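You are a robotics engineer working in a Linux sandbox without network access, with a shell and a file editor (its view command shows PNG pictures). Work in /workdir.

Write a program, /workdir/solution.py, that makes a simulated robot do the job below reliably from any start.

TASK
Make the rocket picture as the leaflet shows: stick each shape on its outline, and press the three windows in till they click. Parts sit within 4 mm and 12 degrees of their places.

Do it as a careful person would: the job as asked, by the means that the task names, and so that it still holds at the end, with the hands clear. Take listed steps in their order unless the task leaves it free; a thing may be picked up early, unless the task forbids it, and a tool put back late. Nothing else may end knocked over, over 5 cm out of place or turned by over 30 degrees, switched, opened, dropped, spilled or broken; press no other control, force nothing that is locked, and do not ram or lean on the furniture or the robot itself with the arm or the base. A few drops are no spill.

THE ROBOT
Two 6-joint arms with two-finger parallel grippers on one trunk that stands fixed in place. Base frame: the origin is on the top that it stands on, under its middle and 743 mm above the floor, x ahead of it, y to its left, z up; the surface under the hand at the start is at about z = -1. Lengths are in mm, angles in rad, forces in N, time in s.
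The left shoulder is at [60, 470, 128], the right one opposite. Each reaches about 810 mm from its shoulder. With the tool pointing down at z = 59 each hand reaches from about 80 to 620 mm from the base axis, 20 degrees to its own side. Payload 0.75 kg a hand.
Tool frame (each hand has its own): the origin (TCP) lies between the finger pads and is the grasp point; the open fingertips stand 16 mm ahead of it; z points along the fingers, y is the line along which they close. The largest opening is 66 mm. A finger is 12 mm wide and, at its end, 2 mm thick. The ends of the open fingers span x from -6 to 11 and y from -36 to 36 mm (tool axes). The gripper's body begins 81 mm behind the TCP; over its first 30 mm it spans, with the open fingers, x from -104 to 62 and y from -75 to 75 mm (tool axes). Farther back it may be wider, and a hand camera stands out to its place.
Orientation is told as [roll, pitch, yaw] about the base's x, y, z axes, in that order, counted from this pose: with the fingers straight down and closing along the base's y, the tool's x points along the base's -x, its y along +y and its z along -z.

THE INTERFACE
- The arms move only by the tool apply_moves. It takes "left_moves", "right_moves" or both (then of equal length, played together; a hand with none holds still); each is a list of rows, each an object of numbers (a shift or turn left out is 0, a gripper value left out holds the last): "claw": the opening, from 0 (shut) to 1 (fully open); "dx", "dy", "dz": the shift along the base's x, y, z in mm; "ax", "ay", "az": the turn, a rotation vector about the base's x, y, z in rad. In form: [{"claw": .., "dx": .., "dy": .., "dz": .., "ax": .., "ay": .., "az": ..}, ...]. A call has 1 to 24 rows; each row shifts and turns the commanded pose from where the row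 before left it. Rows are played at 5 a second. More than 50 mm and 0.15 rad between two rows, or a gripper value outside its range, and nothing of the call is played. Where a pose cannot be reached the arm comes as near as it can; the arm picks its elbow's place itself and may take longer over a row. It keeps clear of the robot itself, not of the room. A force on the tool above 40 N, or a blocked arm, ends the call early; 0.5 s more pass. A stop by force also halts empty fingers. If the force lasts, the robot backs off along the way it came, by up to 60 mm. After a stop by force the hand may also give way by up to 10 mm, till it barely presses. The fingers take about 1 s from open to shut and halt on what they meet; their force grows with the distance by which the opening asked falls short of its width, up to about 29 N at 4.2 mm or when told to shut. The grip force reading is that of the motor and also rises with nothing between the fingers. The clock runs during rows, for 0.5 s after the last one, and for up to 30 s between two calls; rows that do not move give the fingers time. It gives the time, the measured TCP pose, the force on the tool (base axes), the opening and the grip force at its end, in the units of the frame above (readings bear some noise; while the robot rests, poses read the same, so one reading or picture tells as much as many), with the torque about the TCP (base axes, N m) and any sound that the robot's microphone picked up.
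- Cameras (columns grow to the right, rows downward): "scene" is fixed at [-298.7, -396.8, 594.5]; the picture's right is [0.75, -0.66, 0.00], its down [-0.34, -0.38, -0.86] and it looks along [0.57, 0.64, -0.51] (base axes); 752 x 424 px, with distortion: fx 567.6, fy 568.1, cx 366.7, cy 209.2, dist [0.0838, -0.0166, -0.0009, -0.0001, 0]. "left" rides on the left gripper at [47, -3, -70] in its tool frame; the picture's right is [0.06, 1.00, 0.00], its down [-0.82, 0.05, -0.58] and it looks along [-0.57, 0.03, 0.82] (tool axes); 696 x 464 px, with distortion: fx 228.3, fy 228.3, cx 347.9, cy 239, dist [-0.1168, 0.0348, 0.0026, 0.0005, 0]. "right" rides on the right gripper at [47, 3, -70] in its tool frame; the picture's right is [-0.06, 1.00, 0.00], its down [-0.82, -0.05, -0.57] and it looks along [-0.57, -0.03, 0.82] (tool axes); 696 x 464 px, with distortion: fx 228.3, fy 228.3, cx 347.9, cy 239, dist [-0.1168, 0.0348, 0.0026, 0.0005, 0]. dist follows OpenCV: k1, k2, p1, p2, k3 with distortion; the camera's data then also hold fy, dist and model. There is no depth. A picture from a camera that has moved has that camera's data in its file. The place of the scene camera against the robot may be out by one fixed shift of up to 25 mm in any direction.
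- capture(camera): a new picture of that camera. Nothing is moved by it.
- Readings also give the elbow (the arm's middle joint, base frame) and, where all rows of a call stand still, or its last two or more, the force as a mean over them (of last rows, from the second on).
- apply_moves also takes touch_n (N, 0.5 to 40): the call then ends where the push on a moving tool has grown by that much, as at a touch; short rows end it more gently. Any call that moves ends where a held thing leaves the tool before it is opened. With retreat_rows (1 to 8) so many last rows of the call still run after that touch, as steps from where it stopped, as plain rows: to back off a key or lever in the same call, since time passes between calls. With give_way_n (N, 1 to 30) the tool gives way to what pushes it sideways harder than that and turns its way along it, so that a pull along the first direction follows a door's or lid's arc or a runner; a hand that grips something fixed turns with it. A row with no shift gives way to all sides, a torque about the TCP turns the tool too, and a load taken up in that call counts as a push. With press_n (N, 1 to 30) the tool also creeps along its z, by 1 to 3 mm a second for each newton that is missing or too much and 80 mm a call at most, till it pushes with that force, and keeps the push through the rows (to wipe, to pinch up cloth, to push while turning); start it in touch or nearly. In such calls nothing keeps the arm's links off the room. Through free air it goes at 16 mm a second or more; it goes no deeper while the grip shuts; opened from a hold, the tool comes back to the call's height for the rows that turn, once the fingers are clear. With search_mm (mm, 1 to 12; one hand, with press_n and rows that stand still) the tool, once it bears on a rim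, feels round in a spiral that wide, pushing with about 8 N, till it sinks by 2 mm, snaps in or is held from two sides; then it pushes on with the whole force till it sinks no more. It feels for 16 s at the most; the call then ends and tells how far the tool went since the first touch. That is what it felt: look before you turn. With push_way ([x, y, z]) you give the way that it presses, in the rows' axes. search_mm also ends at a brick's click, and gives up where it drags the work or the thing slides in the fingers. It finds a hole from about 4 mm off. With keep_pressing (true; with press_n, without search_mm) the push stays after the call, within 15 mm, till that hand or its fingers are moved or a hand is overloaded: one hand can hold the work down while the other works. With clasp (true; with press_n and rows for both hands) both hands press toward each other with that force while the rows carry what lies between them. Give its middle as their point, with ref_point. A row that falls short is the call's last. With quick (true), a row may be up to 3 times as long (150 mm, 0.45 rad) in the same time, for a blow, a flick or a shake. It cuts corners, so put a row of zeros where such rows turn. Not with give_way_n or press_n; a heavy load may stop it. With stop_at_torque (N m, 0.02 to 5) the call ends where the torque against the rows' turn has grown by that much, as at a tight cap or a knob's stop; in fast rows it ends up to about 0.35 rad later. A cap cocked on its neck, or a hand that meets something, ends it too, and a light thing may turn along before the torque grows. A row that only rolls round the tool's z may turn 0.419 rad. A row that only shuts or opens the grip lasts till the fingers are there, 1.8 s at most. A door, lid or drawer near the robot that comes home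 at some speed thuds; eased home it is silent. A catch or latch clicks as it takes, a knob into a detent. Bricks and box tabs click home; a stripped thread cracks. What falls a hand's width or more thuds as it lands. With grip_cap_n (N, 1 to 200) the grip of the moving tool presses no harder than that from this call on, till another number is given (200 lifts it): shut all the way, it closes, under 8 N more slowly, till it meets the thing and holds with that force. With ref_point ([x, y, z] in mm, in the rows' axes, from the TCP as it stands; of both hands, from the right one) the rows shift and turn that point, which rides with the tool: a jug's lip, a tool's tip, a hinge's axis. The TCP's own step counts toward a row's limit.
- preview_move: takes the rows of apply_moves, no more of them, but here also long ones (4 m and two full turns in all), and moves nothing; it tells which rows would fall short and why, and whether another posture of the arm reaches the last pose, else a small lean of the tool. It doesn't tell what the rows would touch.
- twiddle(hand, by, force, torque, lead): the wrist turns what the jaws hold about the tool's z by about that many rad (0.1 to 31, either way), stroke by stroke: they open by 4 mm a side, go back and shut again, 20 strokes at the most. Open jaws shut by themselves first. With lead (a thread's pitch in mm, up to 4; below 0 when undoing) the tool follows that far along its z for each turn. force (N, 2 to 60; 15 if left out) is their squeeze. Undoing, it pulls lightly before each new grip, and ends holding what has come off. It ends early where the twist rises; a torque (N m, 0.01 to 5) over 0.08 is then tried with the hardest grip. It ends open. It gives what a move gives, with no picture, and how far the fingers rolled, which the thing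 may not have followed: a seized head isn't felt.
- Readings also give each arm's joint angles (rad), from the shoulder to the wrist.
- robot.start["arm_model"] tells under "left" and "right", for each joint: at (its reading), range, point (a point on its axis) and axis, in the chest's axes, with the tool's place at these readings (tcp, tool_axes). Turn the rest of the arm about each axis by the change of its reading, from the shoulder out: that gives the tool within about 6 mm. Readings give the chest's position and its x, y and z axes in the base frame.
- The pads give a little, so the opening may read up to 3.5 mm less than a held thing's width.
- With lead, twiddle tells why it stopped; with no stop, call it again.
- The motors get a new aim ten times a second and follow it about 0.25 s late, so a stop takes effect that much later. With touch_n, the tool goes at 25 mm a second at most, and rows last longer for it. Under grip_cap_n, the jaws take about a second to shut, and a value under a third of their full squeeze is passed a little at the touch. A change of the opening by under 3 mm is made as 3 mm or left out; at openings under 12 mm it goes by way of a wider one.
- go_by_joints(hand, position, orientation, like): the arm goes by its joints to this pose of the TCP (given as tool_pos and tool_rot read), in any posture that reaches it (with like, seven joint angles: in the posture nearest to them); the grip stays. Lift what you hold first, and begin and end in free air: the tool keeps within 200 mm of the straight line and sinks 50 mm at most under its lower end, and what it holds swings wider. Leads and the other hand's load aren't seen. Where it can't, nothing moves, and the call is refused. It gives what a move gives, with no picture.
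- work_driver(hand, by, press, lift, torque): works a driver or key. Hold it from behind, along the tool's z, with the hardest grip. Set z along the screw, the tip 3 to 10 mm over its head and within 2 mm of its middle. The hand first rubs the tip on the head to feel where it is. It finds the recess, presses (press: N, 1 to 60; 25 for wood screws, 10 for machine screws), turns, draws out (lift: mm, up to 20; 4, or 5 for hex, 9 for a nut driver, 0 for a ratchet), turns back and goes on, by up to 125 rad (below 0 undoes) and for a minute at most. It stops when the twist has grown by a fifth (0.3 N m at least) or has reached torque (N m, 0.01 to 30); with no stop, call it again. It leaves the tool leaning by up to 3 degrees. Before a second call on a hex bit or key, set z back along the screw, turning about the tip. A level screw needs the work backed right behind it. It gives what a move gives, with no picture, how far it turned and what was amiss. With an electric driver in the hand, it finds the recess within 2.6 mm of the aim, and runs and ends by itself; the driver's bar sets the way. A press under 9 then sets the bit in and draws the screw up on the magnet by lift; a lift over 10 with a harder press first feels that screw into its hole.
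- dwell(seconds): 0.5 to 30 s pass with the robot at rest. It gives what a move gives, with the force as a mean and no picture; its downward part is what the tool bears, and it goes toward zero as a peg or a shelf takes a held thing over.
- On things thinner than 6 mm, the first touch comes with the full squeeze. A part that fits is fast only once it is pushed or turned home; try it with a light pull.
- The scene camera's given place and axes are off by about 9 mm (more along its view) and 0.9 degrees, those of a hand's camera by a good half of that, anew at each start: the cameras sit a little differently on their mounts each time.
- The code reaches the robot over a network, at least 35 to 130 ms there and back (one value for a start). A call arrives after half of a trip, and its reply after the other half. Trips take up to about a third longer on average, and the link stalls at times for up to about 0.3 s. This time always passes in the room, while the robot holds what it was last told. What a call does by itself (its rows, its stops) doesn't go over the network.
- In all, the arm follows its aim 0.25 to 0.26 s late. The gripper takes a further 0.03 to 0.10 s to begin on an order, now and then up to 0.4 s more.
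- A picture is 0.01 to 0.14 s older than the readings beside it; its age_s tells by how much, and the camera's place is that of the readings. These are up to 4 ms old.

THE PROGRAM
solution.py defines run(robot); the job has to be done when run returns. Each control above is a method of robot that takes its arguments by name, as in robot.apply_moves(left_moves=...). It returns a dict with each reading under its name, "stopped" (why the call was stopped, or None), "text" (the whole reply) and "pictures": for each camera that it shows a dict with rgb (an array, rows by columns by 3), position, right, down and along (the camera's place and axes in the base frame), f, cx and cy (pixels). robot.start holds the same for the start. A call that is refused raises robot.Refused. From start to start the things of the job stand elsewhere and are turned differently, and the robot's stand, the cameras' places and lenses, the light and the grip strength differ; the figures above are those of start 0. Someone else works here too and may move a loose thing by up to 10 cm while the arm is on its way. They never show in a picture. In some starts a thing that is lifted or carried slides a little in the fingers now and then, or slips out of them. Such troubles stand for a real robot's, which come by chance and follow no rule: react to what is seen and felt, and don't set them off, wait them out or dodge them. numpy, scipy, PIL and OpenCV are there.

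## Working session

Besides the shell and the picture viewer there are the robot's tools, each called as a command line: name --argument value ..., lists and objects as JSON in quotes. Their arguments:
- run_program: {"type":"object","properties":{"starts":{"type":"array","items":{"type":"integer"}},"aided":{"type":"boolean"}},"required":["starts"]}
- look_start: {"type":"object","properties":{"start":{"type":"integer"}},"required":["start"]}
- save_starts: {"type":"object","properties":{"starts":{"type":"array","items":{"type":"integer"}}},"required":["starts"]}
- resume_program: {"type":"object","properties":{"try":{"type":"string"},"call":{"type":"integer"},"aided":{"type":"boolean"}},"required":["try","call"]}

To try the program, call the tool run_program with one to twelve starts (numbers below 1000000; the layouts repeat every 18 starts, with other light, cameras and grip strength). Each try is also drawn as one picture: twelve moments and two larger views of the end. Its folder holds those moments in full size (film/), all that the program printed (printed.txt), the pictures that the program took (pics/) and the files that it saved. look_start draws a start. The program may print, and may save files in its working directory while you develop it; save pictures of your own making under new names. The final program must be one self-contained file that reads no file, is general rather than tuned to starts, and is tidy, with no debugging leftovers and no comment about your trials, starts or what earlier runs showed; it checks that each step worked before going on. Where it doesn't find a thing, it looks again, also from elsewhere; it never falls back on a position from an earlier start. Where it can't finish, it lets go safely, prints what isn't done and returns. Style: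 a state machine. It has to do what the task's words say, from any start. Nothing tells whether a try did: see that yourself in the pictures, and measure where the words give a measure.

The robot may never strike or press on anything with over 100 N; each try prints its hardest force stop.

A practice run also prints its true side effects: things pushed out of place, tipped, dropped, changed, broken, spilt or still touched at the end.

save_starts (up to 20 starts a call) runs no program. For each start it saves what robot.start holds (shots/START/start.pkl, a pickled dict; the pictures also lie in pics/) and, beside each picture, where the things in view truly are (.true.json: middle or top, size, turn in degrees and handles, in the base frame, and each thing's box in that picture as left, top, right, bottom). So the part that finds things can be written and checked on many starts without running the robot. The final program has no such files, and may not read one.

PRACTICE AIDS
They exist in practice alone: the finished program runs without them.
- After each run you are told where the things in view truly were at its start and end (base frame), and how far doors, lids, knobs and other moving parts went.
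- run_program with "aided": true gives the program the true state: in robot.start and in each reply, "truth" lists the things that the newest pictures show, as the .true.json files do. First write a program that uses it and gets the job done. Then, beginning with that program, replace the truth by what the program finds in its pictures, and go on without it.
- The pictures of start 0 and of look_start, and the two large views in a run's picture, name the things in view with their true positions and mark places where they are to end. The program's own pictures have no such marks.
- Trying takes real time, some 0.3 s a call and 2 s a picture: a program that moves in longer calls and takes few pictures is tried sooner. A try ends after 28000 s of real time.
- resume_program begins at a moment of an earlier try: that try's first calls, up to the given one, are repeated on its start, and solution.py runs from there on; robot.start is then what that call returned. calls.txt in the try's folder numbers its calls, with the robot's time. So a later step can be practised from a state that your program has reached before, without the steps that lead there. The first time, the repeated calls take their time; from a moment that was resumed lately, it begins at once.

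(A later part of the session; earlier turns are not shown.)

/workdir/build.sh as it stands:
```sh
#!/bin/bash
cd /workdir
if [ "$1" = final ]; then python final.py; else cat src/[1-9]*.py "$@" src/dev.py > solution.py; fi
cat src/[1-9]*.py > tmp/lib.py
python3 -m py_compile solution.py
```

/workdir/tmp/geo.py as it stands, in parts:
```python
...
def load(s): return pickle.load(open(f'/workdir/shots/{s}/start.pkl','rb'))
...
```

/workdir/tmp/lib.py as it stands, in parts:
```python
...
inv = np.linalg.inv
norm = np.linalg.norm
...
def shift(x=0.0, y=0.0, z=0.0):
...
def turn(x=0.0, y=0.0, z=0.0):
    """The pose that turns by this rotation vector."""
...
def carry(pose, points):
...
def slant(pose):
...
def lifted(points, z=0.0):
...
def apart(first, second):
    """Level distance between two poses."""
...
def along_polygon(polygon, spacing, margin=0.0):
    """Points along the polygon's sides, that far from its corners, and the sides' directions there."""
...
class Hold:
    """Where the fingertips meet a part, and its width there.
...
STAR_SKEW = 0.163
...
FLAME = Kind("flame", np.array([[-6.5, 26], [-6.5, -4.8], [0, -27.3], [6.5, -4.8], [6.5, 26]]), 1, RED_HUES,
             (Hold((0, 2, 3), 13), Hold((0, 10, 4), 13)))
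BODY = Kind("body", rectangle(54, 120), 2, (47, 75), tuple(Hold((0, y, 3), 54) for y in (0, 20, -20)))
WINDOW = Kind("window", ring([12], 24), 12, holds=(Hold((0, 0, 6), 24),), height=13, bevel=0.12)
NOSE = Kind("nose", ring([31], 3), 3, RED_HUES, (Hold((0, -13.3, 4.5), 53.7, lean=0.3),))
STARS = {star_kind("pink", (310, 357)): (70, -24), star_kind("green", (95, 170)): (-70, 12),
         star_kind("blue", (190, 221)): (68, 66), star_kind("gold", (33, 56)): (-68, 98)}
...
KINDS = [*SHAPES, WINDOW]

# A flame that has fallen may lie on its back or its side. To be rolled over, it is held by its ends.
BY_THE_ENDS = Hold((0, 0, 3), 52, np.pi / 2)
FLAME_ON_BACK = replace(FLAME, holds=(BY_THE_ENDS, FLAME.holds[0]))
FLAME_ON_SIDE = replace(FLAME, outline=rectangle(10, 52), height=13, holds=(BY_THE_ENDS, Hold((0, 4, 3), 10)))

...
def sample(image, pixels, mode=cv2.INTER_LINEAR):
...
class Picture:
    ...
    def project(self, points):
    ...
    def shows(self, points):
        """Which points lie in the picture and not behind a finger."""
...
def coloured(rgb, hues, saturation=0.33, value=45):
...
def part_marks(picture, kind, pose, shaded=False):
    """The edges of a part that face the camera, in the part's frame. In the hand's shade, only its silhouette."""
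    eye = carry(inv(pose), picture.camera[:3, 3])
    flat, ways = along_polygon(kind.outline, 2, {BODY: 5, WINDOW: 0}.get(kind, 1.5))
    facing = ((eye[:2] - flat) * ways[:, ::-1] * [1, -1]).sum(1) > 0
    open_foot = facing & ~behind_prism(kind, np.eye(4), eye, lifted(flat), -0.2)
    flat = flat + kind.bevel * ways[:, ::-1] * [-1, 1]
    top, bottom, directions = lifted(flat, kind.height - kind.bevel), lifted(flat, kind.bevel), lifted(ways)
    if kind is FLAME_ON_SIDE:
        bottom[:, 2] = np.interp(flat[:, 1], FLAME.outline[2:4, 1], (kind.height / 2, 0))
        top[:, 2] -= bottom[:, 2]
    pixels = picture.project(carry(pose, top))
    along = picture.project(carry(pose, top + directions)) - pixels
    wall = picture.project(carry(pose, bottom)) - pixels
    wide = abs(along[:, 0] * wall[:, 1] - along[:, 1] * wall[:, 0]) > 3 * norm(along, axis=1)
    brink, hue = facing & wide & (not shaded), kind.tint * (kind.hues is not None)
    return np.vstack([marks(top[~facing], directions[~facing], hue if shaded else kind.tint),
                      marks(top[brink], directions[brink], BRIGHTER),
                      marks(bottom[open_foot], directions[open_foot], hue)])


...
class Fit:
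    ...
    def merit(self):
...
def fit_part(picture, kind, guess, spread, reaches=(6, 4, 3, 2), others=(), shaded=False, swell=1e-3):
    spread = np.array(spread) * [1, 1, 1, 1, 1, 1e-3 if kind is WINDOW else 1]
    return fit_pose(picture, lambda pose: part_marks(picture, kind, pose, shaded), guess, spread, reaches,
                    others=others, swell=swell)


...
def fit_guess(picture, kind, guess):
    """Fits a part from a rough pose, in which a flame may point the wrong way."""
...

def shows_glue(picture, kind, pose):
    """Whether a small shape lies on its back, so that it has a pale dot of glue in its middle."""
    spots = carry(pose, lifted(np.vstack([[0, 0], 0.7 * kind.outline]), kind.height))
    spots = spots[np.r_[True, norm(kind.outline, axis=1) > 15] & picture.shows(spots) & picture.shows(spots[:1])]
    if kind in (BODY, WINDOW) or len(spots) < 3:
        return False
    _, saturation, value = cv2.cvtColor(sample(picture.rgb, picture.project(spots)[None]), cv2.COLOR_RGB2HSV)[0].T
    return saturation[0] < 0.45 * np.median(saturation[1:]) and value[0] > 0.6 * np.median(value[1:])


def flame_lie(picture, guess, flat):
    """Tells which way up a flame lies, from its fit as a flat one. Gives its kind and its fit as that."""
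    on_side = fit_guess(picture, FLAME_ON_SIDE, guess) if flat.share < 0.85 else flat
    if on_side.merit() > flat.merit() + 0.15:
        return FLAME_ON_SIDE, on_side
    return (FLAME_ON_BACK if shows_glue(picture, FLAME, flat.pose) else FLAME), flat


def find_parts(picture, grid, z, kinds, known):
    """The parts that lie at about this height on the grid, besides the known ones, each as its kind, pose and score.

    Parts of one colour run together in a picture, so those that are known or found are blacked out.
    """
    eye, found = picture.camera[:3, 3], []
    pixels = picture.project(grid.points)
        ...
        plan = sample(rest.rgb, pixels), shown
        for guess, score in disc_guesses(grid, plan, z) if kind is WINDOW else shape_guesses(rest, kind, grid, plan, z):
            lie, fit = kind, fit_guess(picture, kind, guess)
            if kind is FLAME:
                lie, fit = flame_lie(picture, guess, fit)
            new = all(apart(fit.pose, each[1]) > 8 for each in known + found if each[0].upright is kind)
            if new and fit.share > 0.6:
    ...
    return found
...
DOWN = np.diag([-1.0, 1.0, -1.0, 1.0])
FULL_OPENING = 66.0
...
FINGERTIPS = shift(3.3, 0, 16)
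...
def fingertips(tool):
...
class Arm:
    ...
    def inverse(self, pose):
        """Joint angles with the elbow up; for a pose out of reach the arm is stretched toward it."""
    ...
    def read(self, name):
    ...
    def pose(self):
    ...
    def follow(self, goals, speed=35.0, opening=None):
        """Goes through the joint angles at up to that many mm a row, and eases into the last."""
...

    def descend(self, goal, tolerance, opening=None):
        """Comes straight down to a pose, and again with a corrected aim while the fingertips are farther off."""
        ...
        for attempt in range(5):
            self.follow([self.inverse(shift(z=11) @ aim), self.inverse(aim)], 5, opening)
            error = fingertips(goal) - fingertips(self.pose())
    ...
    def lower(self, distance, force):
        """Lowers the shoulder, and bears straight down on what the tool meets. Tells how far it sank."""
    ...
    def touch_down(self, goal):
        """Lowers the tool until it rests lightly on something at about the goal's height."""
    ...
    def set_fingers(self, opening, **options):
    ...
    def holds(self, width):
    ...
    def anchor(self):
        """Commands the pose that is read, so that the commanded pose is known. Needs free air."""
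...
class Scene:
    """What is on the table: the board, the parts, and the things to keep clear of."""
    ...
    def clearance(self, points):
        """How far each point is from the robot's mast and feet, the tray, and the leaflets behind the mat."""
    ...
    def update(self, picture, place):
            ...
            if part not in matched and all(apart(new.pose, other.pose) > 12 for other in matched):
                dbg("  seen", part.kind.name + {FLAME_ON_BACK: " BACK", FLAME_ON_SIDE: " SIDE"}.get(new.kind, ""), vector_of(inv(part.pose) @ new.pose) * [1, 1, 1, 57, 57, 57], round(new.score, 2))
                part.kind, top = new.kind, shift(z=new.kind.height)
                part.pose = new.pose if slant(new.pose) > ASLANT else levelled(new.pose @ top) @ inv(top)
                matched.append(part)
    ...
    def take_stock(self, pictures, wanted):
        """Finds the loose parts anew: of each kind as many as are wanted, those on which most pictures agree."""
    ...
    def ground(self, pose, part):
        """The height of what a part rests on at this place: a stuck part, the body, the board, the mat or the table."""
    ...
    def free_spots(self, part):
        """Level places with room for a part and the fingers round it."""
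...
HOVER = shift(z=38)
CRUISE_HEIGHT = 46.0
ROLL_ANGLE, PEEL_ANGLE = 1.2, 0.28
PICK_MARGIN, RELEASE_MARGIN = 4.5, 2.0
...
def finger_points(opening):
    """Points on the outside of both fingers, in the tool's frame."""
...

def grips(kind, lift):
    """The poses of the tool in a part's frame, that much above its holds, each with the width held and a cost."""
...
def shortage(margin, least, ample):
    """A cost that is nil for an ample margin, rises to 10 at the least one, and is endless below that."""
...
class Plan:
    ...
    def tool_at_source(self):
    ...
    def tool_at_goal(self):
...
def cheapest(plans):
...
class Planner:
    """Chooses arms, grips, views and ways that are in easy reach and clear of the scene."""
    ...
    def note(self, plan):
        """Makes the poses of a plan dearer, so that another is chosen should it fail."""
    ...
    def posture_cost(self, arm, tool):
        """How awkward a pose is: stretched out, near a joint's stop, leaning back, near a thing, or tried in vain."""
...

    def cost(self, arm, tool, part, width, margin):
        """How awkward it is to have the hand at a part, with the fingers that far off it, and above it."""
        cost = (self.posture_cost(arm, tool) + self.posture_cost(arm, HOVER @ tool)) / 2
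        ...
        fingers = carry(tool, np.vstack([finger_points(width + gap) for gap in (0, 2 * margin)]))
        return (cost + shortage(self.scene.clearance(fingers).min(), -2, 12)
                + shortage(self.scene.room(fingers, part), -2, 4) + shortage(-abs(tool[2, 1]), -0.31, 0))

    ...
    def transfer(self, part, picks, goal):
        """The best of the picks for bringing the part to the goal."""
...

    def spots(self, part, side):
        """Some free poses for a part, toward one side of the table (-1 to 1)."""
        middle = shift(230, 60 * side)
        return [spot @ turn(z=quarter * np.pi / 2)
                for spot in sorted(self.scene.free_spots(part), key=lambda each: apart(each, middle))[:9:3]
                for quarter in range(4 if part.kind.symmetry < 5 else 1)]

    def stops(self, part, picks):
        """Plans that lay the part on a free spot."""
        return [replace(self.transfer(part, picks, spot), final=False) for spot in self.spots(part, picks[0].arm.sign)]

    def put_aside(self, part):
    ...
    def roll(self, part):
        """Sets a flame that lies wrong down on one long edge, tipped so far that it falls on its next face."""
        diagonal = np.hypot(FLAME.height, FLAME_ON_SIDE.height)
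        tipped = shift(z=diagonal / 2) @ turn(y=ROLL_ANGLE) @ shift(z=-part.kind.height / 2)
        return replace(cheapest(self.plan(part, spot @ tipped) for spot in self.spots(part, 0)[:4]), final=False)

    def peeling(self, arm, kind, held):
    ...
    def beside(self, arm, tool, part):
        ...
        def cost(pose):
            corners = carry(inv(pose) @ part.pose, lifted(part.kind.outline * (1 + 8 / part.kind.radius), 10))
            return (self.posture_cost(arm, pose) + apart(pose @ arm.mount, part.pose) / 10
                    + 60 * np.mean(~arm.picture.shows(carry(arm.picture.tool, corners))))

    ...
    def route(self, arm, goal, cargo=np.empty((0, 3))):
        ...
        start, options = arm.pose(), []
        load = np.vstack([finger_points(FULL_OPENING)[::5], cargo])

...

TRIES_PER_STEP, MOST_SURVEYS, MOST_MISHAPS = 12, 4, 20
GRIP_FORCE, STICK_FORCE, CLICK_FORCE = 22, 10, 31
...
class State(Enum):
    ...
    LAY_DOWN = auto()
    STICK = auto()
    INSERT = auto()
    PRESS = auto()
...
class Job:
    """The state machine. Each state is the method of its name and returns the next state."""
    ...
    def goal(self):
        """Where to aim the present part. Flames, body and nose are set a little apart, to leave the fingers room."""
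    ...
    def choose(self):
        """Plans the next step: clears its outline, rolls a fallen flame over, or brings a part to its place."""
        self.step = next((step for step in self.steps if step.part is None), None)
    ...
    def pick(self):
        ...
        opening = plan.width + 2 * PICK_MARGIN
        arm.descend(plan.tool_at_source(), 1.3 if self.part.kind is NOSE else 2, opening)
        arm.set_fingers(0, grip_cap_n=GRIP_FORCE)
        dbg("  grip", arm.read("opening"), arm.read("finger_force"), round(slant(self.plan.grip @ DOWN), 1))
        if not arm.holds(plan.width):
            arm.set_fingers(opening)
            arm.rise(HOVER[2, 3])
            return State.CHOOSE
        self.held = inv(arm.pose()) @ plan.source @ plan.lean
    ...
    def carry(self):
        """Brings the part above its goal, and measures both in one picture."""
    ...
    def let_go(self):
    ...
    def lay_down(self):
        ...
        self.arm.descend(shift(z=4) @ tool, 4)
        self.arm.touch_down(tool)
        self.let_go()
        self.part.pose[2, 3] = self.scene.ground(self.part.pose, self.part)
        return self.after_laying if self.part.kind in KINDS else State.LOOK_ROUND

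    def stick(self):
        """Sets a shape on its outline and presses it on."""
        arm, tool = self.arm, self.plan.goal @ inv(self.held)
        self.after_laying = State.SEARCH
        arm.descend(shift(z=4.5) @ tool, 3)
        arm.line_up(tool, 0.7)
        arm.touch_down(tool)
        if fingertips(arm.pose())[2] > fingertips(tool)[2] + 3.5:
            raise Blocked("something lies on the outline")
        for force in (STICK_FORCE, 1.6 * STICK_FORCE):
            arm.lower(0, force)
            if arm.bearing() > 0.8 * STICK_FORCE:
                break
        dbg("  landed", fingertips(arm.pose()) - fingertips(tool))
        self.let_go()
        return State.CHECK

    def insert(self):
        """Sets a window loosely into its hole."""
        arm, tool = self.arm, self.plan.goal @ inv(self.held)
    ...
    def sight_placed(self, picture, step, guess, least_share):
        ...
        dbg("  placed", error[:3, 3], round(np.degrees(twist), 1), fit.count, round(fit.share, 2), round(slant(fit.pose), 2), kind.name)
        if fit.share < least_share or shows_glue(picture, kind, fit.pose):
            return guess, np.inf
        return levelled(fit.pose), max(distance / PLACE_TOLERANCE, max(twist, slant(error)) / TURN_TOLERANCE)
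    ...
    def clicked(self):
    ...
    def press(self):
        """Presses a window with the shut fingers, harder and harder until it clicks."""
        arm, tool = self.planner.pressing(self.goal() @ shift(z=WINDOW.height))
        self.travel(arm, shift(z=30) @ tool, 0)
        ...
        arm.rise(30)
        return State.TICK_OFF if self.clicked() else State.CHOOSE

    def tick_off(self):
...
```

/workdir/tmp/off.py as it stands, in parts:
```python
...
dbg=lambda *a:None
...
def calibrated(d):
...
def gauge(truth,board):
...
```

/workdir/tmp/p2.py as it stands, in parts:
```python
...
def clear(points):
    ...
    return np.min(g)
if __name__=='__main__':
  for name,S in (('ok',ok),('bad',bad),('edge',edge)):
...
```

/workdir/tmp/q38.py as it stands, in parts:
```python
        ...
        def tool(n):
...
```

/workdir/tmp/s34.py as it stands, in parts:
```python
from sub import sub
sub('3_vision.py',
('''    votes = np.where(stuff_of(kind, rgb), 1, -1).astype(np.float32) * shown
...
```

```bash
cd /workdir && diff -rq src src_v24; cat > tmp/edit1.py <<'EOF'
def sub(f, a, b):
    p = f'/workdir/src/{f}.py'; s = open(p).read(); assert s.count(a) == 1, (f, a, s.count(a)); open(p, 'w').write(s.replace(a, b))
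if __name__ == '__main__':
    sub('2_kit', '''# A flame that has fallen may lie on its back or its side. To be rolled over, it is held by its ends.
BY_THE_ENDS = Hold((0, 0, 3), 52, np.pi / 2)
FLAME_ON_BACK = replace(FLAME, holds=(BY_THE_ENDS, FLAME.holds[0]))
''', '''# A part that has fallen may lie on its back, a flame also on its side. It is turned about the line of its first hold.
BY_THE_ENDS = Hold((0, 0, 3), 52, np.pi / 2)
ON_BACK = {FLAME: replace(FLAME, holds=(BY_THE_ENDS, FLAME.holds[0])),
           NOSE: replace(NOSE, holds=(Hold((0, -13.3, 3), 53.7),)), WINDOW: replace(WINDOW),
           **{star: replace(star, holds=(Hold((-1, 5.8, 3), 36, STAR_SKEW),)) for star in STARS}}
''')
    sub('3_vision', "{BODY: 5, WINDOW: 0}.get(kind, 1.5)", "{BODY: 5, WINDOW: 0}.get(kind.upright, 1.5)")
    sub('3_vision', "1e-3 if kind is WINDOW else 1]", "1e-3 if kind.upright is WINDOW else 1]")
    sub('3_vision', '''def shows_glue(''', '''def shows_colour(picture, kind, pose):
    """Whether a part's top has its colour, which tells the part from its printed outline or its empty hole."""
    spots = carry(pose, lifted(0.6 * along_polygon(kind.outline, 6)[0], kind.height))
    rgb, shown = sample(picture.rgb, picture.project(spots)[None]), picture.shows(spots)
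    right = ~coloured(rgb, BODY.hues) if kind is WINDOW else coloured(rgb, kind.hues, 0.2)
    return 2 * right[0, shown].sum() > shown.sum()


def shows_glue(''')
    sub('3_vision', '''def flame_lie(picture, guess, flat):
    """Tells which way up a flame lies, from its fit as a flat one. Gives its kind and its fit as that."""
    on_side = fit_guess(picture, FLAME_ON_SIDE, guess) if flat.share < 0.85 else flat
    if on_side.merit() > flat.merit() + 0.15:
        return FLAME_ON_SIDE, on_side
    return (FLAME_ON_BACK if shows_glue(picture, FLAME, flat.pose) else FLAME), flat
''', '''def fit_lie(picture, kind, guess):
    """Tells which way up a part lies, as far as that can be seen. Gives its kind and its fit as that."""
    flat = fit_guess(picture, kind, guess)
    on_side = fit_guess(picture, FLAME_ON_SIDE, guess) if kind is FLAME and flat.share < 0.85 else flat
    if on_side.merit() > flat.merit() + 0.15:
        return FLAME_ON_SIDE, on_side
    return (ON_BACK[kind] if shows_glue(picture, kind, flat.pose) else kind), flat
''')
    sub('3_vision', '''            lie, fit = kind, fit_guess(picture, kind, guess)
            if kind is FLAME:
                lie, fit = flame_lie(picture, guess, fit)
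''', '''            lie, fit = fit_lie(picture, kind, guess)
''')
    sub('4_arm', 'def descend(self, goal, tolerance, opening=None):', 'def descend(self, goal, tolerance):')
    sub('4_arm', 'self.inverse(aim)], 5, opening)', 'self.inverse(aim)], 5)')
    sub('5_scene', '''{FLAME_ON_BACK: " BACK", FLAME_ON_SIDE: " SIDE"}.get(new.kind, "")''', '''(" SIDE" if new.kind is FLAME_ON_SIDE else " BACK" * (new.kind not in KINDS))''')
    sub('5_scene', '''                part.kind, top = new.kind, shift(z=new.kind.height)
''', '''                part.kind = part.kind if new.kind is WINDOW else new.kind  # A window looks the same either way up.
                top = shift(z=new.kind.height)
''')
    sub('6_plan', 'ROLL_ANGLE, PEEL_ANGLE = 1.2, 0.28', 'ROLL_ANGLE, STAND_ANGLE, PEEL_ANGLE = 1.2, 1.4, 0.28')
    sub('6_plan', '''        return (cost + shortage(self.scene.clearance(fingers).min(), -2, 12)
''', '''        return (cost + shortage(self.scene.clearance(fingers).min(), -2, 12) + self.opening_cost(HOVER @ tool)
''')
    sub('6_plan', '''    def cost(self, arm, tool, part, width, margin):
''', '''    def opening_cost(self, tool):
        """How near to a thing the fully open fingers come."""
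        return shortage(self.scene.clearance(carry(tool, OPEN_FINGERS)).min(), 0, 10)

    def cost(self, arm, tool, part, width, margin):
''')
    sub('6_plan', '''def grips(kind, lift):''', '''OPEN_FINGERS = finger_points(FULL_OPENING)


def grips(kind, lift):''')
    sub('6_plan', 'np.vstack([finger_points(FULL_OPENING)[::5], cargo])', 'np.vstack([OPEN_FINGERS[::5], cargo])')
    sub('6_plan', '''            return (self.posture_cost(arm, pose) + apart(pose @ arm.mount, part.pose) / 10
''', '''            return (self.posture_cost(arm, pose) + self.opening_cost(pose) + apart(pose @ arm.mount, part.pose) / 10
''')
    sub('6_plan', '''    def spots(self, part, side):
        """Some free poses for a part, toward one side of the table (-1 to 1)."""
        middle = shift(230, 60 * side)
        return [spot @ turn(z=quarter * np.pi / 2)
                for spot in sorted(self.scene.free_spots(part), key=lambda each: apart(each, middle))[:9:3]
                for quarter in range(4 if part.kind.symmetry < 5 else 1)]
''', '''    def spots(self, part, side, turns):
        """Some free places for a part, toward one side of the table (-1 to 1), each turned in that many ways."""
        middle = shift(230, 60 * side)
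        return [spot @ turn(z=2 * np.pi * k / turns)
                for spot in sorted(self.scene.free_spots(part), key=lambda each: apart(each, middle))[:9:3]
                for k in range(turns)]
''')
    sub('6_plan', '''        return [replace(self.transfer(part, picks, spot), final=False) for spot in self.spots(part, picks[0].arm.sign)]
''', '''        spots = self.spots(part, picks[0].arm.sign, 4 if part.kind.symmetry < 5 else 1)
        return [replace(self.transfer(part, picks, spot), final=False) for spot in spots]
''')
    sub('6_plan', '''        """Sets a flame that lies wrong down on one long edge, tipped so far that it falls on its next face."""
        diagonal = np.hypot(FLAME.height, FLAME_ON_SIDE.height)
        tipped = shift(z=diagonal / 2) @ turn(y=ROLL_ANGLE) @ shift(z=-part.kind.height / 2)
        return replace(cheapest(self.plan(part, spot @ tipped) for spot in self.spots(part, 0)[:4]), final=False)
''', '''        """Sets a part that lies wrong down on one edge, tipped so far that it settles on its next face.

        If it cannot be taken for that where it lies, it is first brought to a free spot.
        """
        kind, picks = part.kind, self.picks(part, part.pose)
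        tipped = turn(x=ROLL_ANGLE if kind.upright is FLAME else STAND_ANGLE) @ turn(z=-kind.holds[0].angle)
        tipped = shift(z=-carry(tipped, lifted(kind.outline))[:, 2].min()) @ tipped
        plans = [self.transfer(part, picks, spot @ tipped) for spot in self.spots(part, picks[0].arm.sign, 8)]
        plans = [replace(plan, final=False) for plan in plans if plan.cost < np.inf]
        if kind.upright is not FLAME:
            for plan in plans:
                plan.cost += self.cost(plan.arm, self.swing(plan.tool_at_goal())[-1], part, plan.width, PICK_MARGIN)
        return cheapest(plans) if cheapest(plans).cost < np.inf else cheapest(self.stops(part, picks))

    def swing(self, tool):
        """Poses that turn a leaning hand about its fingertips till it leans the other way, a little deeper."""
        angle = -STAND_ANGLE * np.sign(tool[2, 0])
        poses = [tool @ FINGERTIPS @ turn(y=angle * share) @ shift(z=5 * share) @ inv(FINGERTIPS)
                 for share in np.linspace(0, 1, 8)]
        return [shift(z=max(self.scene.floor + 5.5 - fingertips(pose)[2], 0)) @ pose for pose in poses]
''')
    sub('7_job', '''    STICK = auto()
''', '''    TURN_OVER = auto()
    STICK = auto()
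''')
    sub('7_job', 'rolls a fallen flame over', 'turns a fallen part over')
    sub('7_job', '''        arm.descend(plan.tool_at_source(), 1.3 if self.part.kind is NOSE else 2, opening)
''', '''        arm.set_fingers(opening)
        arm.descend(plan.tool_at_source(), 1.3 if self.part.kind.upright is NOSE else 2)
''')
    sub('7_job', '''        self.arm.touch_down(tool)
        self.let_go()
        self.part.pose[2, 3] = self.scene.ground(self.part.pose, self.part)
        return self.after_laying if self.part.kind in KINDS else State.LOOK_ROUND
''', '''        self.arm.touch_down(tool)
        if np.isclose(slant(self.plan.goal), STAND_ANGLE):
            return State.TURN_OVER
        self.let_go()
        self.part.pose[2, 3] = self.scene.ground(self.part.pose, self.part)
        return self.after_laying if self.part.kind in KINDS else State.LOOK_ROUND

    def turn_over(self):
        """Takes a new grip on a part that stands on its edge, and swings it down on to its underside."""
        arm, part = self.arm, self.part
        arm.lower(0, 0)
        swing = self.planner.swing(arm.pose())
        arm.set_fingers(self.plan.width + 2 * PICK_MARGIN)
        arm.follow([arm.inverse(tool) for tool in swing])
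        arm.set_fingers(0)
        dbg("  regrip", arm.read("opening"), arm.read("finger_force"), fingertips(arm.pose()) - fingertips(swing[-1]))
        if arm.holds(self.plan.width):
            arm.follow([arm.inverse(shift(z=3) @ tool) for tool in swing[::-1]])
            arm.touch_down(shift(z=self.scene.floor + 7 - fingertips(swing[0])[2]) @ swing[0])
            part.kind = part.kind.upright
        self.let_go()
        part.pose[2, 3] = self.scene.floor
        return State.LOOK_ROUND
''')
    sub('7_job', '''        if fit.share < least_share or shows_glue(picture, kind, fit.pose):
''', '''        if fit.share < least_share or shows_glue(picture, kind, fit.pose) or not shows_colour(picture, kind, fit.pose):
''')
    sub('7_job', '''        """Presses a window with the shut fingers, harder and harder until it clicks."""
''', '''        """Presses a window with the shut fingers, ever harder until it clicks. One that does not lies on its back."""
''')
    sub('7_job', '''        return State.TICK_OFF if self.clicked() else State.CHOOSE
''', '''        if self.clicked():
            return State.TICK_OFF
        self.part.kind = ON_BACK[WINDOW]
        return State.CHOOSE
''')
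    sub('7_job', 'TRIES_PER_STEP, MOST_SURVEYS, MOST_MISHAPS = 12, 4, 20', 'TRIES_PER_STEP, MOST_SURVEYS, MOST_MISHAPS = 16, 4, 20')
EOF
python tmp/edit1.py && grep -n "FLAME_ON_BACK" src/*.py; cat > tmp/q72.py <<'EOF'
# offline: turn-over plans, and the flame by the mast
import off; off.NMAX=60
from off import *
for d in ('runs/045_start106','runs/045_start109'):
    arms,pics,truth,board=calibrated(d);A=list(arms.values());sc=Scene(board,pics[:14],A);pl=Planner(sc,A)
    for a in A: a.picture=[p for p in pics if p.arm is a][0]
    sc.take_stock(pics[:14],[FLAME]*4+[BODY,NOSE,*STARS]+[WINDOW]*3)
    for p in sc.loose:
        if p.kind is BODY: continue
        k=p.kind;p.kind=ON_BACK[k];t=time.time();r=pl.roll(p);p.kind=k
        print(k.name,p.pose[:2,3].round(),round(r.cost,1),r.arm and (r.arm.side,r.goal[:3,3].round(),round(slant(r.goal),2),round(slant(r.tool_at_source()@DOWN),2),round(slant(r.tool_at_goal()@DOWN),2)),round(time.time()-t,1))
p=min(sc.loose,key=lambda p:apart(p.pose,shift(62,94)));p.pose=gauge(truth,board)@shift(-7,89,0)@turn(z=np.radians(103))
print([(round(x.cost,1),x.arm.side) for x in pl.picks(p,p.pose)[:8]])
EOF
cd /workdir && PYTHONPATH=tmp timeout 550 python tmp/q72.py
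```

```text
Traceback (most recent call last):
  File "/workdir/tmp/q72.py", line 2, in <module>
    import off; off.NMAX=60
    ^^^^^^^^^^
  File "/workdir/tmp/off.py", line 2, in <module>
    exec(compile(''.join(open(f).read() for f in sorted(glob.glob('/workdir/src/[1-9]*.py'))),'/workdir/tmp/lib.py','exec'))
    ~~~~^^^^^^^^^^^^^^^^^^^^^^^^^^^^^^^^^^^^^^^^^^^^^^^^^^^^^^^^^^^^^^^^^^^^^^^^^^^^^^^^^^^^^^^^^^^^^^^^^^^^^^^^^^^^^^^^^^^^
  File "/workdir/tmp/lib.py", line 16, in <module>
    import cv2
ModuleNotFoundError: No module named 'cv2'
```

```bash
cd /workdir && timeout 550 python tmp/q72.py
```

```text
flame [302. 278.] 7.9 ('left', array([300., -80.,   3.]), np.float64(1.2), np.float64(0.4), np.float64(0.8)) 1.1
flame [193. 276.] 7.9 ('left', array([300., -80.,   3.]), np.float64(1.2), np.float64(0.4), np.float64(0.8)) 1.2
flame [ 43. 126.] 1.6 ('left', array([140., 200.,  -3.]), np.float64(0.0), np.float64(0.2), np.float64(0.2)) 2.0
flame [ 99. -98.] 13.6 ('right', array([300., -80.,   3.]), np.float64(1.2), np.float64(0.4), np.float64(0.8)) 1.6
nose [ 376. -104.] 24.0 ('right', array([ 300., -100.,   12.]), np.float64(1.4), np.float64(0.6), np.float64(0.8)) 2.2
pink star [131. 284.] 9.7 ('left', array([240., 200.,  12.]), np.float64(1.4), np.float64(0.4), np.float64(1.0)) 2.9
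green star [ 243. -138.] 9.6 ('right', array([260., -80.,  12.]), np.float64(1.4), np.float64(0.4), np.float64(1.0)) 3.4
blue star [196. 181.] 17.2 ('left', array([120.,  60.,  10.]), np.float64(1.4), np.float64(0.6), np.float64(0.8)) 3.7
gold star [ 345. -195.] 9.6 ('right', array([260., -80.,  12.]), np.float64(1.4), np.float64(0.4), np.float64(1.0)) 2.8
window [ 398. -277.] 16.8 ('right', array([280., -80.,   8.]), np.float64(1.4), np.float64(0.6), np.float64(0.8)) 3.8
window [ 484. -172.] 16.5 ('right', array([280., -80.,   8.]), np.float64(1.4), np.float64(0.6), np.float64(0.8)) 3.7
window [81.  9.] 17.4 ('left', array([120., 100.,   7.]), np.float64(1.4), np.float64(0.6), np.float64(0.8)) 3.7
flame [ 328. -160.] 8.5 ('right', array([ 160., -100.,    5.]), np.float64(1.2), np.float64(0.4), np.float64(0.8)) 1.3
flame [475. 177.] 9.1 ('left', array([180., 100.,   5.]), np.float64(1.2), np.float64(0.4), np.float64(0.8)) 1.2
flame [ 304. -319.] 21.9 ('right', array([120., -80.,   5.]), np.float64(1.2), np.float64(0.4), np.float64(0.8)) 1.2
flame [64. 92.] 5.5 ('left', array([180., 100.,  -1.]), np.float64(0.0), np.float64(0.2), np.float64(0.2)) 1.3
nose [ 439. -243.] 0.6 ('right', array([ 160., -140.,   -1.]), np.float64(0.0), np.float64(0.0), np.float64(0.0)) 2.4
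pink star [353. 147.] 14.5 ('left', array([200., 100.,  14.]), np.float64(1.4), np.float64(0.6), np.float64(0.8)) 3.1
green star [ 382. -159.] 14.3 ('right', array([ 180., -120.,   14.]), np.float64(1.4), np.float64(0.6), np.float64(0.8)) 2.9
blue star [146.  35.] 14.8 ('left', array([180.,  60.,  14.]), np.float64(1.4), np.float64(0.6), np.float64(0.8)) 4.2
gold star [ 291. -237.] 14.2 ('right', array([ 180., -120.,   14.]), np.float64(1.4), np.float64(0.6), np.float64(0.8)) 2.8
window [ 439. -166.] 16.7 ('right', array([ 200., -120.,   12.]), np.float64(1.4), np.float64(0.6), np.float64(0.8)) 3.3
window [ 238. -154.] 17.1 ('right', array([ 180., -100.,   11.]), np.float64(1.4), np.float64(0.6), np.float64(0.8)) 4.2
window [160. -30.] 17.5 ('left', array([200.,  60.,  11.]), np.float64(1.4), np.float64(0.6), np.float64(0.8)) 5.1
[(np.float64(17.2), 'left'), (np.float64(18.5), 'left'), (np.float64(19.5), 'left'), (np.float64(20.2), 'left'), (np.float64(22.8), 'left'), (np.float64(22.9), 'left'), (np.float64(23.6), 'left'), (np.float64(24.3), 'left')]
```

```bash
cd /workdir && cat > tmp/e40.py <<'EOF'

# every window, star and the nose is turned over and back
INVERT = set(); _sg = shows_glue; RES = []
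def shows_glue(picture, kind, pose): return _sg(picture, kind, pose) != (kind in INVERT)
def _tilt(self, part):
    T = [t for t in self.robot.capture(camera=self.arm.side)['truth'] if t['name'][0] == part.kind.name.split()[-1][0]]
    t = min(T, key=lambda t: norm(np.array(t['centre'][:2]) - part.pose[:2, 3]), default=None)
    return t and t['tilt']
def _c(self):
    if not hasattr(self, 'todo'):
        self.todo = [(p, k) for p in self.scene.loose[::-1] if p.kind not in (BODY, FLAME) for k in (0, 1)]; self.cur = None
    self.step = self.steps[0]; self.after_laying = State.CHOOSE
    if self.cur and (self.cur[0].kind in KINDS or self.step.tries > 3 or self.cur[0] not in self.scene.loose):
        RES.append(f"{self.cur[0].kind.name[:2]}{self.cur[1]}:{self.step.tries}t/{_tilt(self, self.cur[0])}"); dbg('RESULT', RES[-1]); self.cur = None
    if self.cur is None:
        if not self.todo:
            print(*RES); self.steps = []; return State.WITHDRAW
        p, k = self.cur = self.todo.pop(0); INVERT.clear(); self.step.tries = 0; self.planner.tried.clear()
        if k == 0 and p.kind.upright is not WINDOW: INVERT.add(p.kind.upright)
        p.kind = ON_BACK[p.kind.upright]
    self.step.tries += 1; self.arm.anchor()
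    self.part = self.cur[0]; self.plan = self.planner.roll(self.part); dbg('  plan', self.plan.cost)
    if self.plan.cost == np.inf: return State.CHOOSE
    self.planner.note(self.plan)
    return State.INSPECT
Job.choose = _c
Job.search = lambda self: State.CHOOSE
EOF
./build.sh tmp/e40.py
```

```text
(no output)
```

run_program --starts '[1020,1021]' --aided true

```text
start 1020: the program ran to its end; ended at 1556 s after 623 calls; force stops 0; side effects: none; picture: runs/052_start1020/film.png
truly, at the start (base frame, mm): picture board middle [357.0, 52.0, -2.0], turned -89.0 degrees; rocket body middle [302.0, 278.0, 1.0], turned -29.0 degrees; nose cone middle [366.0, -201.0, 1.0], turned 53.0 degrees; flame shape middle [118.0, -73.0, -1.0], turned 132.0 degrees; flame shape middle [409.0, 309.0, 1.0], turned -123.0 degrees; flame shape middle [158.0, -256.0, -1.0], turned -109.0 degrees; flame shape middle [144.0, 91.0, -1.0], turned 157.0 degrees; star shape middle [254.0, -103.0, 1.0], turned 75.0 degrees; star shape middle [76.0, 77.0, -1.0], turned 131.0 degrees; star shape middle [230.0, -291.0, 0.0], turned -25.0 degrees; star shape middle [159.0, 321.0, -1.0], turned 173.0 degrees; window disc middle [121.0, -136.0, 1.0], turned 92.0 degrees; window disc middle [292.0, -208.0, 2.0], turned 42.0 degrees; window disc middle [450.0, -94.0, 2.0], turned 47.0 degrees; leaflet middle [618.0, 66.0, 127.0], turned -90.0 degrees; letter tile middle [248.0, -368.0, 21.0], turned -91.0 degrees
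truly, at the end (base frame, mm): picture board middle [357.0, 52.0, -2.0], turned -89.0 degrees; rocket body middle [302.0, 278.0, 1.0], turned -29.0 degrees; nose cone middle [340.0, -148.0, 19.0], turned 0.0 degrees; flame shape middle [118.0, -73.0, -1.0], turned 132.0 degrees; flame shape middle [409.0, 309.0, 1.0], turned -123.0 degrees; flame shape middle [158.0, -256.0, -1.0], turned -109.0 degrees; flame shape middle [144.0, 91.0, -1.0], turned 157.0 degrees; star shape middle [254.0, -148.0, 1.0], turned 92.0 degrees; star shape middle [180.0, 63.0, -1.0], turned -90.0 degrees; star shape middle [181.0, -149.0, 0.0], turned -7.0 degrees; star shape middle [225.0, 35.0, 15.0], turned 18.0 degrees; window disc middle [228.0, -93.0, 2.0], turned 128.0 degrees; window disc middle [169.0, -75.0, 1.0], turned 70.0 degrees; window disc middle [300.0, -95.0, 2.0], turned -79.0 degrees; letter tile middle [332.0, -432.0, 21.0], turned -91.0 degrees; letter tile middle [333.0, -370.0, 21.0], turned -91.0 degrees
Stopped in TURN_OVER: stopped in row 3 (left hand): the held thing left the tool; the commanded pose is now the measured one
Stopped in TURN_OVER: stopped in row 4 (left hand): the held thing left the tool; the commanded pose is now the measured one
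wi0:1t/None wi1:1t/0 wi0:1t/180 wi1:1t/0 wi0:1t/180 wi1:1t/0 go0:1t/180 go1:1t/0 bl0:1t/180 bl1:1t/0 gr0:1t/177 gr1:1t/3 pi0:1t/175 pi1:4t/79 no0:4t/90 no1:4t/90
JUDGE 0/13 r234.5/60!! n233.0/31!! f178.2/166!! f256.5/7!! f291.1/47!! f130.1/87!! s151.4/35!! s176.0/1!! s202.7/10!! s120.3/35!! w175.1/4!! w202.4/3!! w148.9/4!!

start 1021: the program ran to its end; ended at 1630 s after 651 calls; force stops 0; side effects: none; picture: runs/052_start1021/film.png
truly, at the start (base frame, mm): picture board middle [349.0, 56.0, -4.0], turned -89.0 degrees; rocket body middle [348.0, 249.0, -1.0], turned 26.0 degrees; nose cone middle [172.0, -147.0, -2.0], turned -81.0 degrees; flame shape middle [140.0, 186.0, -2.0], turned 44.0 degrees; flame shape middle [461.0, 268.0, -1.0], turned 145.0 degrees; flame shape middle [304.0, -307.0, -2.0], turned -11.0 degrees; flame shape middle [97.0, -31.0, -2.0], turned 82.0 degrees; star shape middle [411.0, -149.0, -1.0], turned 105.0 degrees; star shape middle [327.0, 371.0, -2.0], turned 146.0 degrees; star shape middle [263.0, -147.0, -1.0], turned 132.0 degrees; star shape middle [436.0, 348.0, -1.0], turned -91.0 degrees; window disc middle [175.0, 77.0, -1.0], turned 109.0 degrees; window disc middle [356.0, -154.0, 1.0], turned -155.0 degrees; window disc middle [431.0, -300.0, -1.0], turned -104.0 degrees; leaflet middle [611.0, 63.0, 126.0], turned -89.0 degrees; letter tile middle [252.0, -368.0, 20.0], turned -90.0 degrees
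truly, at the end (base frame, mm): picture board middle [349.0, 56.0, -4.0], turned -89.0 degrees; rocket body middle [348.0, 249.0, -1.0], turned 26.0 degrees; nose cone middle [343.0, -127.0, 18.0], turned -21.0 degrees; flame shape middle [141.0, 186.0, -2.0], turned 43.0 degrees; flame shape middle [461.0, 268.0, -1.0], turned 145.0 degrees; flame shape middle [304.0, -307.0, -2.0], turned -11.0 degrees; flame shape middle [97.0, -31.0, -2.0], turned 82.0 degrees; star shape middle [200.0, -18.0, 1.0], turned 54.0 degrees; star shape middle [124.0, 66.0, -2.0], turned -26.0 degrees; star shape middle [178.0, -86.0, -1.0], turned -152.0 degrees; star shape middle [122.0, 125.0, -2.0], turned -28.0 degrees; window disc middle [175.0, 71.0, -1.0], turned 110.0 degrees; window disc middle [229.0, -88.0, 1.0], turned -16.0 degrees; window disc middle [265.0, -93.0, 1.0], turned -116.0 degrees; letter tile middle [337.0, -430.0, 20.0], turned -90.0 degrees; letter tile middle [337.0, -368.0, 20.0], turned -90.0 degrees
Stopped in TURN_OVER: stopped in row 4 (right hand): the held thing left the tool; the commanded pose is now the measured one
wi0:1t/None wi1:1t/0 wi0:1t/None wi1:1t/0 wi0:2t/180 wi1:1t/0 go0:1t/180 go1:3t/11 bl0:4t/None bl1:1t/0 gr0:1t/180 gr1:1t/3 pi0:1t/180 pi1:1t/0 no0:4t/90 no1:4t/90
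JUDGE 0/13 r193.1/65!! n213.6/52!! f154.8/159!! f260.7/99!! f323.3/51!! f176.5/144!! s124.8/1!! s217.8/9!! s164.7/9!! s238.6/11!! w144.8/3!! w169.4/5!! w158.0/5!!
```

```bash
cd /workdir && cp final_a.py solution.py && cat > tmp/q73.py <<'EOF'
import pickle, glob, re, sys, numpy as np
for d in sorted(glob.glob(f'runs/{sys.argv[1]}*')):
    L=pickle.load(open(d+'/log.pkl','rb')); D=open(d+'/dbg.txt').read().splitlines(); print(d); seq=[]
    for i,l in enumerate(D):
        m=re.match(r'\[(\d+)\] ([A-Z_]+) ',l)
        if 'RESULT' in l: print('   ',l,' '.join(seq)[:170]); seq=[]
        elif m: seq.append(m[2][:3])
        if m and m[2]=='TURN_OVER':
            n=int(m[1]); side='left' if 'left_moves' in L[n]['kw'] else 'right'; p=np.array(L[n]['r'][side+'_tool_pos']); o=[]
            end=next(int(re.match(r'\[(\d+)',x)[1]) for x in D[i+1:] if re.match(r'\[(\d+)\] ([A-Z_]+) ',x))
            for e in L[n:end+1]:
                T=[t for t in e['r']['truth'] if t['name'][0] in 'wsn']; t=min(T,key=lambda t:np.linalg.norm(np.array(t['centre'])-p))
                o.append(f"{t['tilt']}/{t['foot_top_z'][0]:.0f}")
            print(n,t['name'][:4],' '.join(o),next((x[x.find('regrip'):] for x in D[i:i+4] if 'regrip' in x),''), 'F',max(np.linalg.norm(e['r'][side+'_wrist_force']) for e in L[n:end+1]).round())
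EOF
timeout 200 python tmp/q73.py 052
```

```text
runs/052_start1020Traceback (most recent call last):
  File "/workdir/tmp/q73.py", line 12, in <module>
    T=[t for t in e['r']['truth'] if t['name'][0] in 'wsn']; t=min(T,key=lambda t:np.linalg.norm(np.array(t['centre'])-p))
                                                               ~~~^^^^^^^^^^^^^^^^^^^^^^^^^^^^^^^^^^^^^^^^^^^^^^^^^^^^^^^^
ValueError: min() iterable argument is empty
```

```bash
cd /workdir && python - <<'EOF'
s=open('tmp/q73.py').read()
s=s.replace("if t['name'][0] in 'wsn']; t=min(T,key=lambda t:np.linalg.norm(np.array(t['centre'])-p))","if t['name'][0] in 'wsn' and np.linalg.norm(np.array(t['centre'])-p)<45]; t=min(T,key=lambda t:np.linalg.norm(np.array(t['centre'])-p),default=dict(name='?',tilt='?',foot_top_z=[0]))").replace("print(n,t['name'][:4]","print(n,t['name'][:4]")
open('tmp/q73.py','w').write(s)
EOF
timeout 200 python tmp/q73.py 052
```

```text
runs/052_start1020
48 ? 82/-9 82/-8 90/-8 90/-8 90/-8 170/9 170/-3 170/-4 170/-3 180/-4 ?/0 regrip 22.8 17.9 [ 0.03 -0.68  1.24] F 6.0
    [62] RESULT wi0:1t/None SUR CHO INS PIC LIF CAR LAY TUR LOO CHO
77 wind 90/-7 90/-6 90/-5 90/-6 90/-6 10/9 10/2 12/1 12/1 25/-5 0/-4 regrip 22.8 17.8 [-0.29  1.56  0.24] F 7.0
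    [91] RESULT wi1:1t/0 INS PIC LIF CAR LAY TUR LOO CHO
106 wind 85/-8 89/-8 90/-6 90/-7 90/-8 170/4 169/-4 169/-6 169/-6 169/-6 180/-6 180/-6 regrip 22.8 20.7 [ 0.45 -0.61  0.63] F 8.0
    [121] RESULT wi0:1t/180 INS PIC LIF CAR LAY TUR LOO CHO
137 wind 90/-10 90/-10 90/-10 90/-10 90/-10 10/5 10/-4 10/-4 10/-4 0/-6 0/-6 regrip 22.7 19.7 [ 1.45 -0.64 -0.23] F 6.0
    [151] RESULT wi1:1t/0 INS PIC LIF CAR LAY TUR LOO CHO
165 wind 80/-7 81/-7 90/-4 90/-4 89/-7 170/5 169/-5 169/-5 171/-5 180/-4 180/-4 regrip 22.7 19.9 [-1.08  0.28  1.07] F 6.0
    [178] RESULT wi0:1t/180 INS PIC LIF CAR LAY TUR LOO CHO
194 wind 90/-6 90/-6 90/-6 90/-6 90/-6 10/6 11/-3 11/-3 11/-3 0/-4 0/-4 regrip 22.7 20.0 [0.03 1.02 1.21] F 8.0
    [207] RESULT wi1:1t/0 INS PIC LIF CAR LAY TUR LOO CHO
221 star 81/-14 81/-14 90/-15 90/-15 90/-14 170/10 176/-4 177/-4 177/-4 180/-4 180/-4 regrip 34.8 20.4 [-0.06 -0.24  0.05] F 8.0
    [235] RESULT go0:1t/180 INS PIC LIF CAR LAY TUR LOO CHO
250 star 100/-4 100/-4 90/-4 90/-4 90/-4 10/12 11/-4 8/-4 8/-4 8/-4 0/-4 0/-4 regrip 34.9 19.6 [ 1.12 -0.53 -0.44] F 6.0
    [265] RESULT go1:1t/0 INS PIC LIF CAR LAY TUR LOO CHO
282 ? 79/-16 79/-16 90/-16 90/-16 90/-14 168/4 ?/0 ?/0 ?/0 ?/0 ?/0 regrip 34.6 19.9 [-0.03 -0.07  2.  ] F 7.0
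    [295] RESULT bl0:1t/180 INS PIC LIF CAR LAY TUR LOO CHO
314 star 102/-16 99/-16 90/-16 90/-16 90/-15 10/7 7/-7 1/-6 0/-6 0/-6 0/-6 0/-6 regrip 34.7 19.7 [ 0.59 -0.79  1.24] F 9.0
    [329] RESULT bl1:1t/0 INS PIC LIF CAR LAY TUR LOO CHO
347 star 83/-6 88/-6 90/-6 90/-6 90/-6 170/13 171/-5 173/-6 173/-5 177/-6 177/-6 regrip 34.9 20.5 [ 1.44 -0.15  0.44] F 9.0
    [360] RESULT gr0:1t/177 INS PIC LIF CAR LAY TUR LOO CHO
376 star 98/-16 97/-16 90/-16 90/-16 90/-16 10/11 9/-6 7/-6 7/-6 3/-6 3/-6 regrip 34.9 20.2 [ 1.03 -0.82 -0.02] F 10.0
    [389] RESULT gr1:1t/3 INS PIC LIF CAR LAY TUR LOO CHO
406 ? ?/0 ?/0 ?/0 ?/0 ?/0 ?/0 regrip 34.7 20.6 [ 0.85 -0.57  0.89] F 5.0
    [421] RESULT pi0:1t/175 INS PIC LIF CAR LAY TUR REC FIN LOO CHO
437 ? ?/0 ?/0 ?/0 ?/0 ?/0 ?/0 regrip 34.9 17.9 [-0.35 -1.79  1.24] F 9.0
    [495] RESULT pi1:4t/79 INS PIC LIF CAR LAY TUR REC FIN LOO SEA CHO INS FIN LOO SEA CHO INS FIN LOO SEA CHO INS FIN LOO SEA CHO
513 nose 81/-1 81/-1 90/-4 90/-4 90/-4 90/-4 90/-4 90/-4 regrip 39.4 17.4 [-0.67  1.05  7.65] F 10.0
    [565] RESULT no0:4t/90 INS PIC LIF CAR LAY TUR LOO SEA CHO INS FIN LOO SEA CHO INS FIN LOO SEA CHO INS FIN LOO SEA CHO
    [620] RESULT no1:4t/90 INS FIN LOO SEA CHO INS FIN LOO SEA CHO INS FIN LOO SEA CHO INS FIN LOO SEA CHO
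runs/052_start1021
48 ? 85/-8 85/-7 90/-7 90/-7 90/-9 163/-3 177/-6 180/-6 180/-5 ?/0 ?/0 regrip 22.7 19.6 [0.97 1.06 3.74] F 7.0
    [62] RESULT wi0:1t/None SUR CHO INS PIC LIF CAR LAY TUR LOO CHO
79 wind 98/-10 95/-10 90/-10 90/-10 90/-9 10/0 11/-6 11/-6 11/-6 0/-6 0/-6 regrip 22.7 20.0 [0.55 0.33 1.09] F 9.0
    [92] RESULT wi1:1t/0 INS PIC LIF CAR LAY TUR LOO CHO
111 ? 84/-9 84/-9 90/-9 90/-9 90/-9 170/2 169/-8 169/-8 169/-8 ?/0 ?/0 regrip 22.7 20.6 [ 0.4  -1.52  0.35] F 8.0
    [125] RESULT wi0:1t/None INS PIC LIF CAR LAY TUR LOO CHO
140 wind 96/-12 91/-10 90/-12 90/-12 90/-11 10/5 11/-4 11/-6 11/-6 11/-6 0/-7 0/-7 regrip 22.7 20.7 [-0.18 -0.23  0.1 ] F 6.0
    [155] RESULT wi1:1t/0 INS PIC LIF CAR LAY TUR LOO CHO
177 wind 80/-10 80/-10 90/-9 90/-10 90/-10 169/1 169/-6 170/-6 170/-6 180/-6 180/-6 regrip 22.9 20.5 [ 0.44 -0.03 -0.84] F 8.0
    [190] RESULT wi0:2t/180 INS CHO INS PIC LIF CAR LAY TUR LOO CHO
206 wind 100/-10 100/-10 90/-10 90/-10 90/-10 11/3 10/-7 10/-7 10/-7 0/-6 0/-6 regrip 22.7 20.6 [-0.62 -0.7  -0.03] F 8.0
    [220] RESULT wi1:1t/0 INS PIC LIF CAR LAY TUR LOO CHO
235 star 80/-14 82/-14 90/-14 90/-14 90/-13 167/2 173/-8 174/-8 171/-8 180/-7 180/-7 regrip 34.4 20.1 [ 0.56  1.18 -0.48] F 6.0
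    [248] RESULT go0:1t/180 INS PIC LIF CAR LAY TUR LOO CHO
276 star 101/-16 100/-16 90/-17 90/-17 90/-16 11/-9 regrip 34.9 20.2 [0.19 0.78 2.51] F 6.0
    [293] RESULT go1:3t/11 INS PIC CHO INS CHO INS PIC LIF CAR LAY TUR REC FIN LOO CHO
308 star 78/-13 78/-13 90/-14 90/-14 0/-7 0/-7 0/-7 0/-7 regrip 0.0 9.9 [ 0.12 -0.39  1.5 ] F 7.0
349 ? 80/-14 81/-13 90/-14 90/-14 90/-12 170/9 177/-7 178/-7 178/-7 178/-7 ?/0 ?/0 regrip 34.4 20.6 [0.17 0.19 0.29] F 5.0
    [364] RESULT bl0:4t/None INS PIC LIF CAR LAY TUR LOO CHO INS PIC CHO INS CHO INS PIC LIF CAR LAY TUR LOO CHO
379 star 100/-14 100/-14 90/-14 90/-14 90/-13 11/9 5/-8 1/-7 1/-7 1/-7 0/-7 0/-7 regrip 34.9 20.5 [0.09 0.7  1.16] F 7.0
    [394] RESULT bl1:1t/0 INS PIC LIF CAR LAY TUR LOO CHO
412 star 80/-16 80/-16 90/-16 90/-16 90/-15 169/5 179/-6 179/-6 179/-6 180/-6 180/-6 regrip 34.6 20.3 [-0.47  0.7   0.31] F 7.0
    [426] RESULT gr0:1t/180 INS PIC LIF CAR LAY TUR LOO CHO
442 star 98/-14 98/-13 90/-14 90/-14 90/-13 11/8 7/-7 2/-6 2/-6 2/-6 3/-7 3/-7 regrip 34.9 19.9 [-1.06  0.06 -0.03] F 9.0
    [457] RESULT gr1:1t/3 INS PIC LIF CAR LAY TUR LOO CHO
475 star 79/-17 79/-17 90/-18 90/-18 90/-18 170/6 171/-9 175/-8 176/-8 179/-6 180/-7 180/-7 regrip 34.9 20.6 [1.07 1.12 1.1 ] F 5.0
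    [490] RESULT pi0:1t/180 INS PIC LIF CAR LAY TUR LOO CHO
505 star 100/-14 99/-13 90/-14 90/-14 90/-14 10/6 2/-7 2/-7 2/-7 0/-7 0/-7 regrip 34.9 20.5 [-0.82 -0.85 -0.99] F 8.0
    [519] RESULT pi1:1t/0 INS PIC LIF CAR LAY TUR LOO CHO
537 nose 80/-4 80/-3 90/-6 90/-6 90/-6 90/-6 90/-6 90/-6 regrip 0.2 0.0 [-0.04 -0.14 -0.84] F 8.0
    [592] RESULT no0:4t/90 INS PIC LIF CAR LAY TUR LOO SEA CHO INS FIN LOO SEA CHO INS FIN LOO SEA CHO INS FIN LOO SEA CHO
    [649] RESULT no1:4t/90 INS FIN LOO SEA CHO INS FIN LOO SEA CHO INS FIN LOO SEA CHO INS FIN LOO SEA CHO
```

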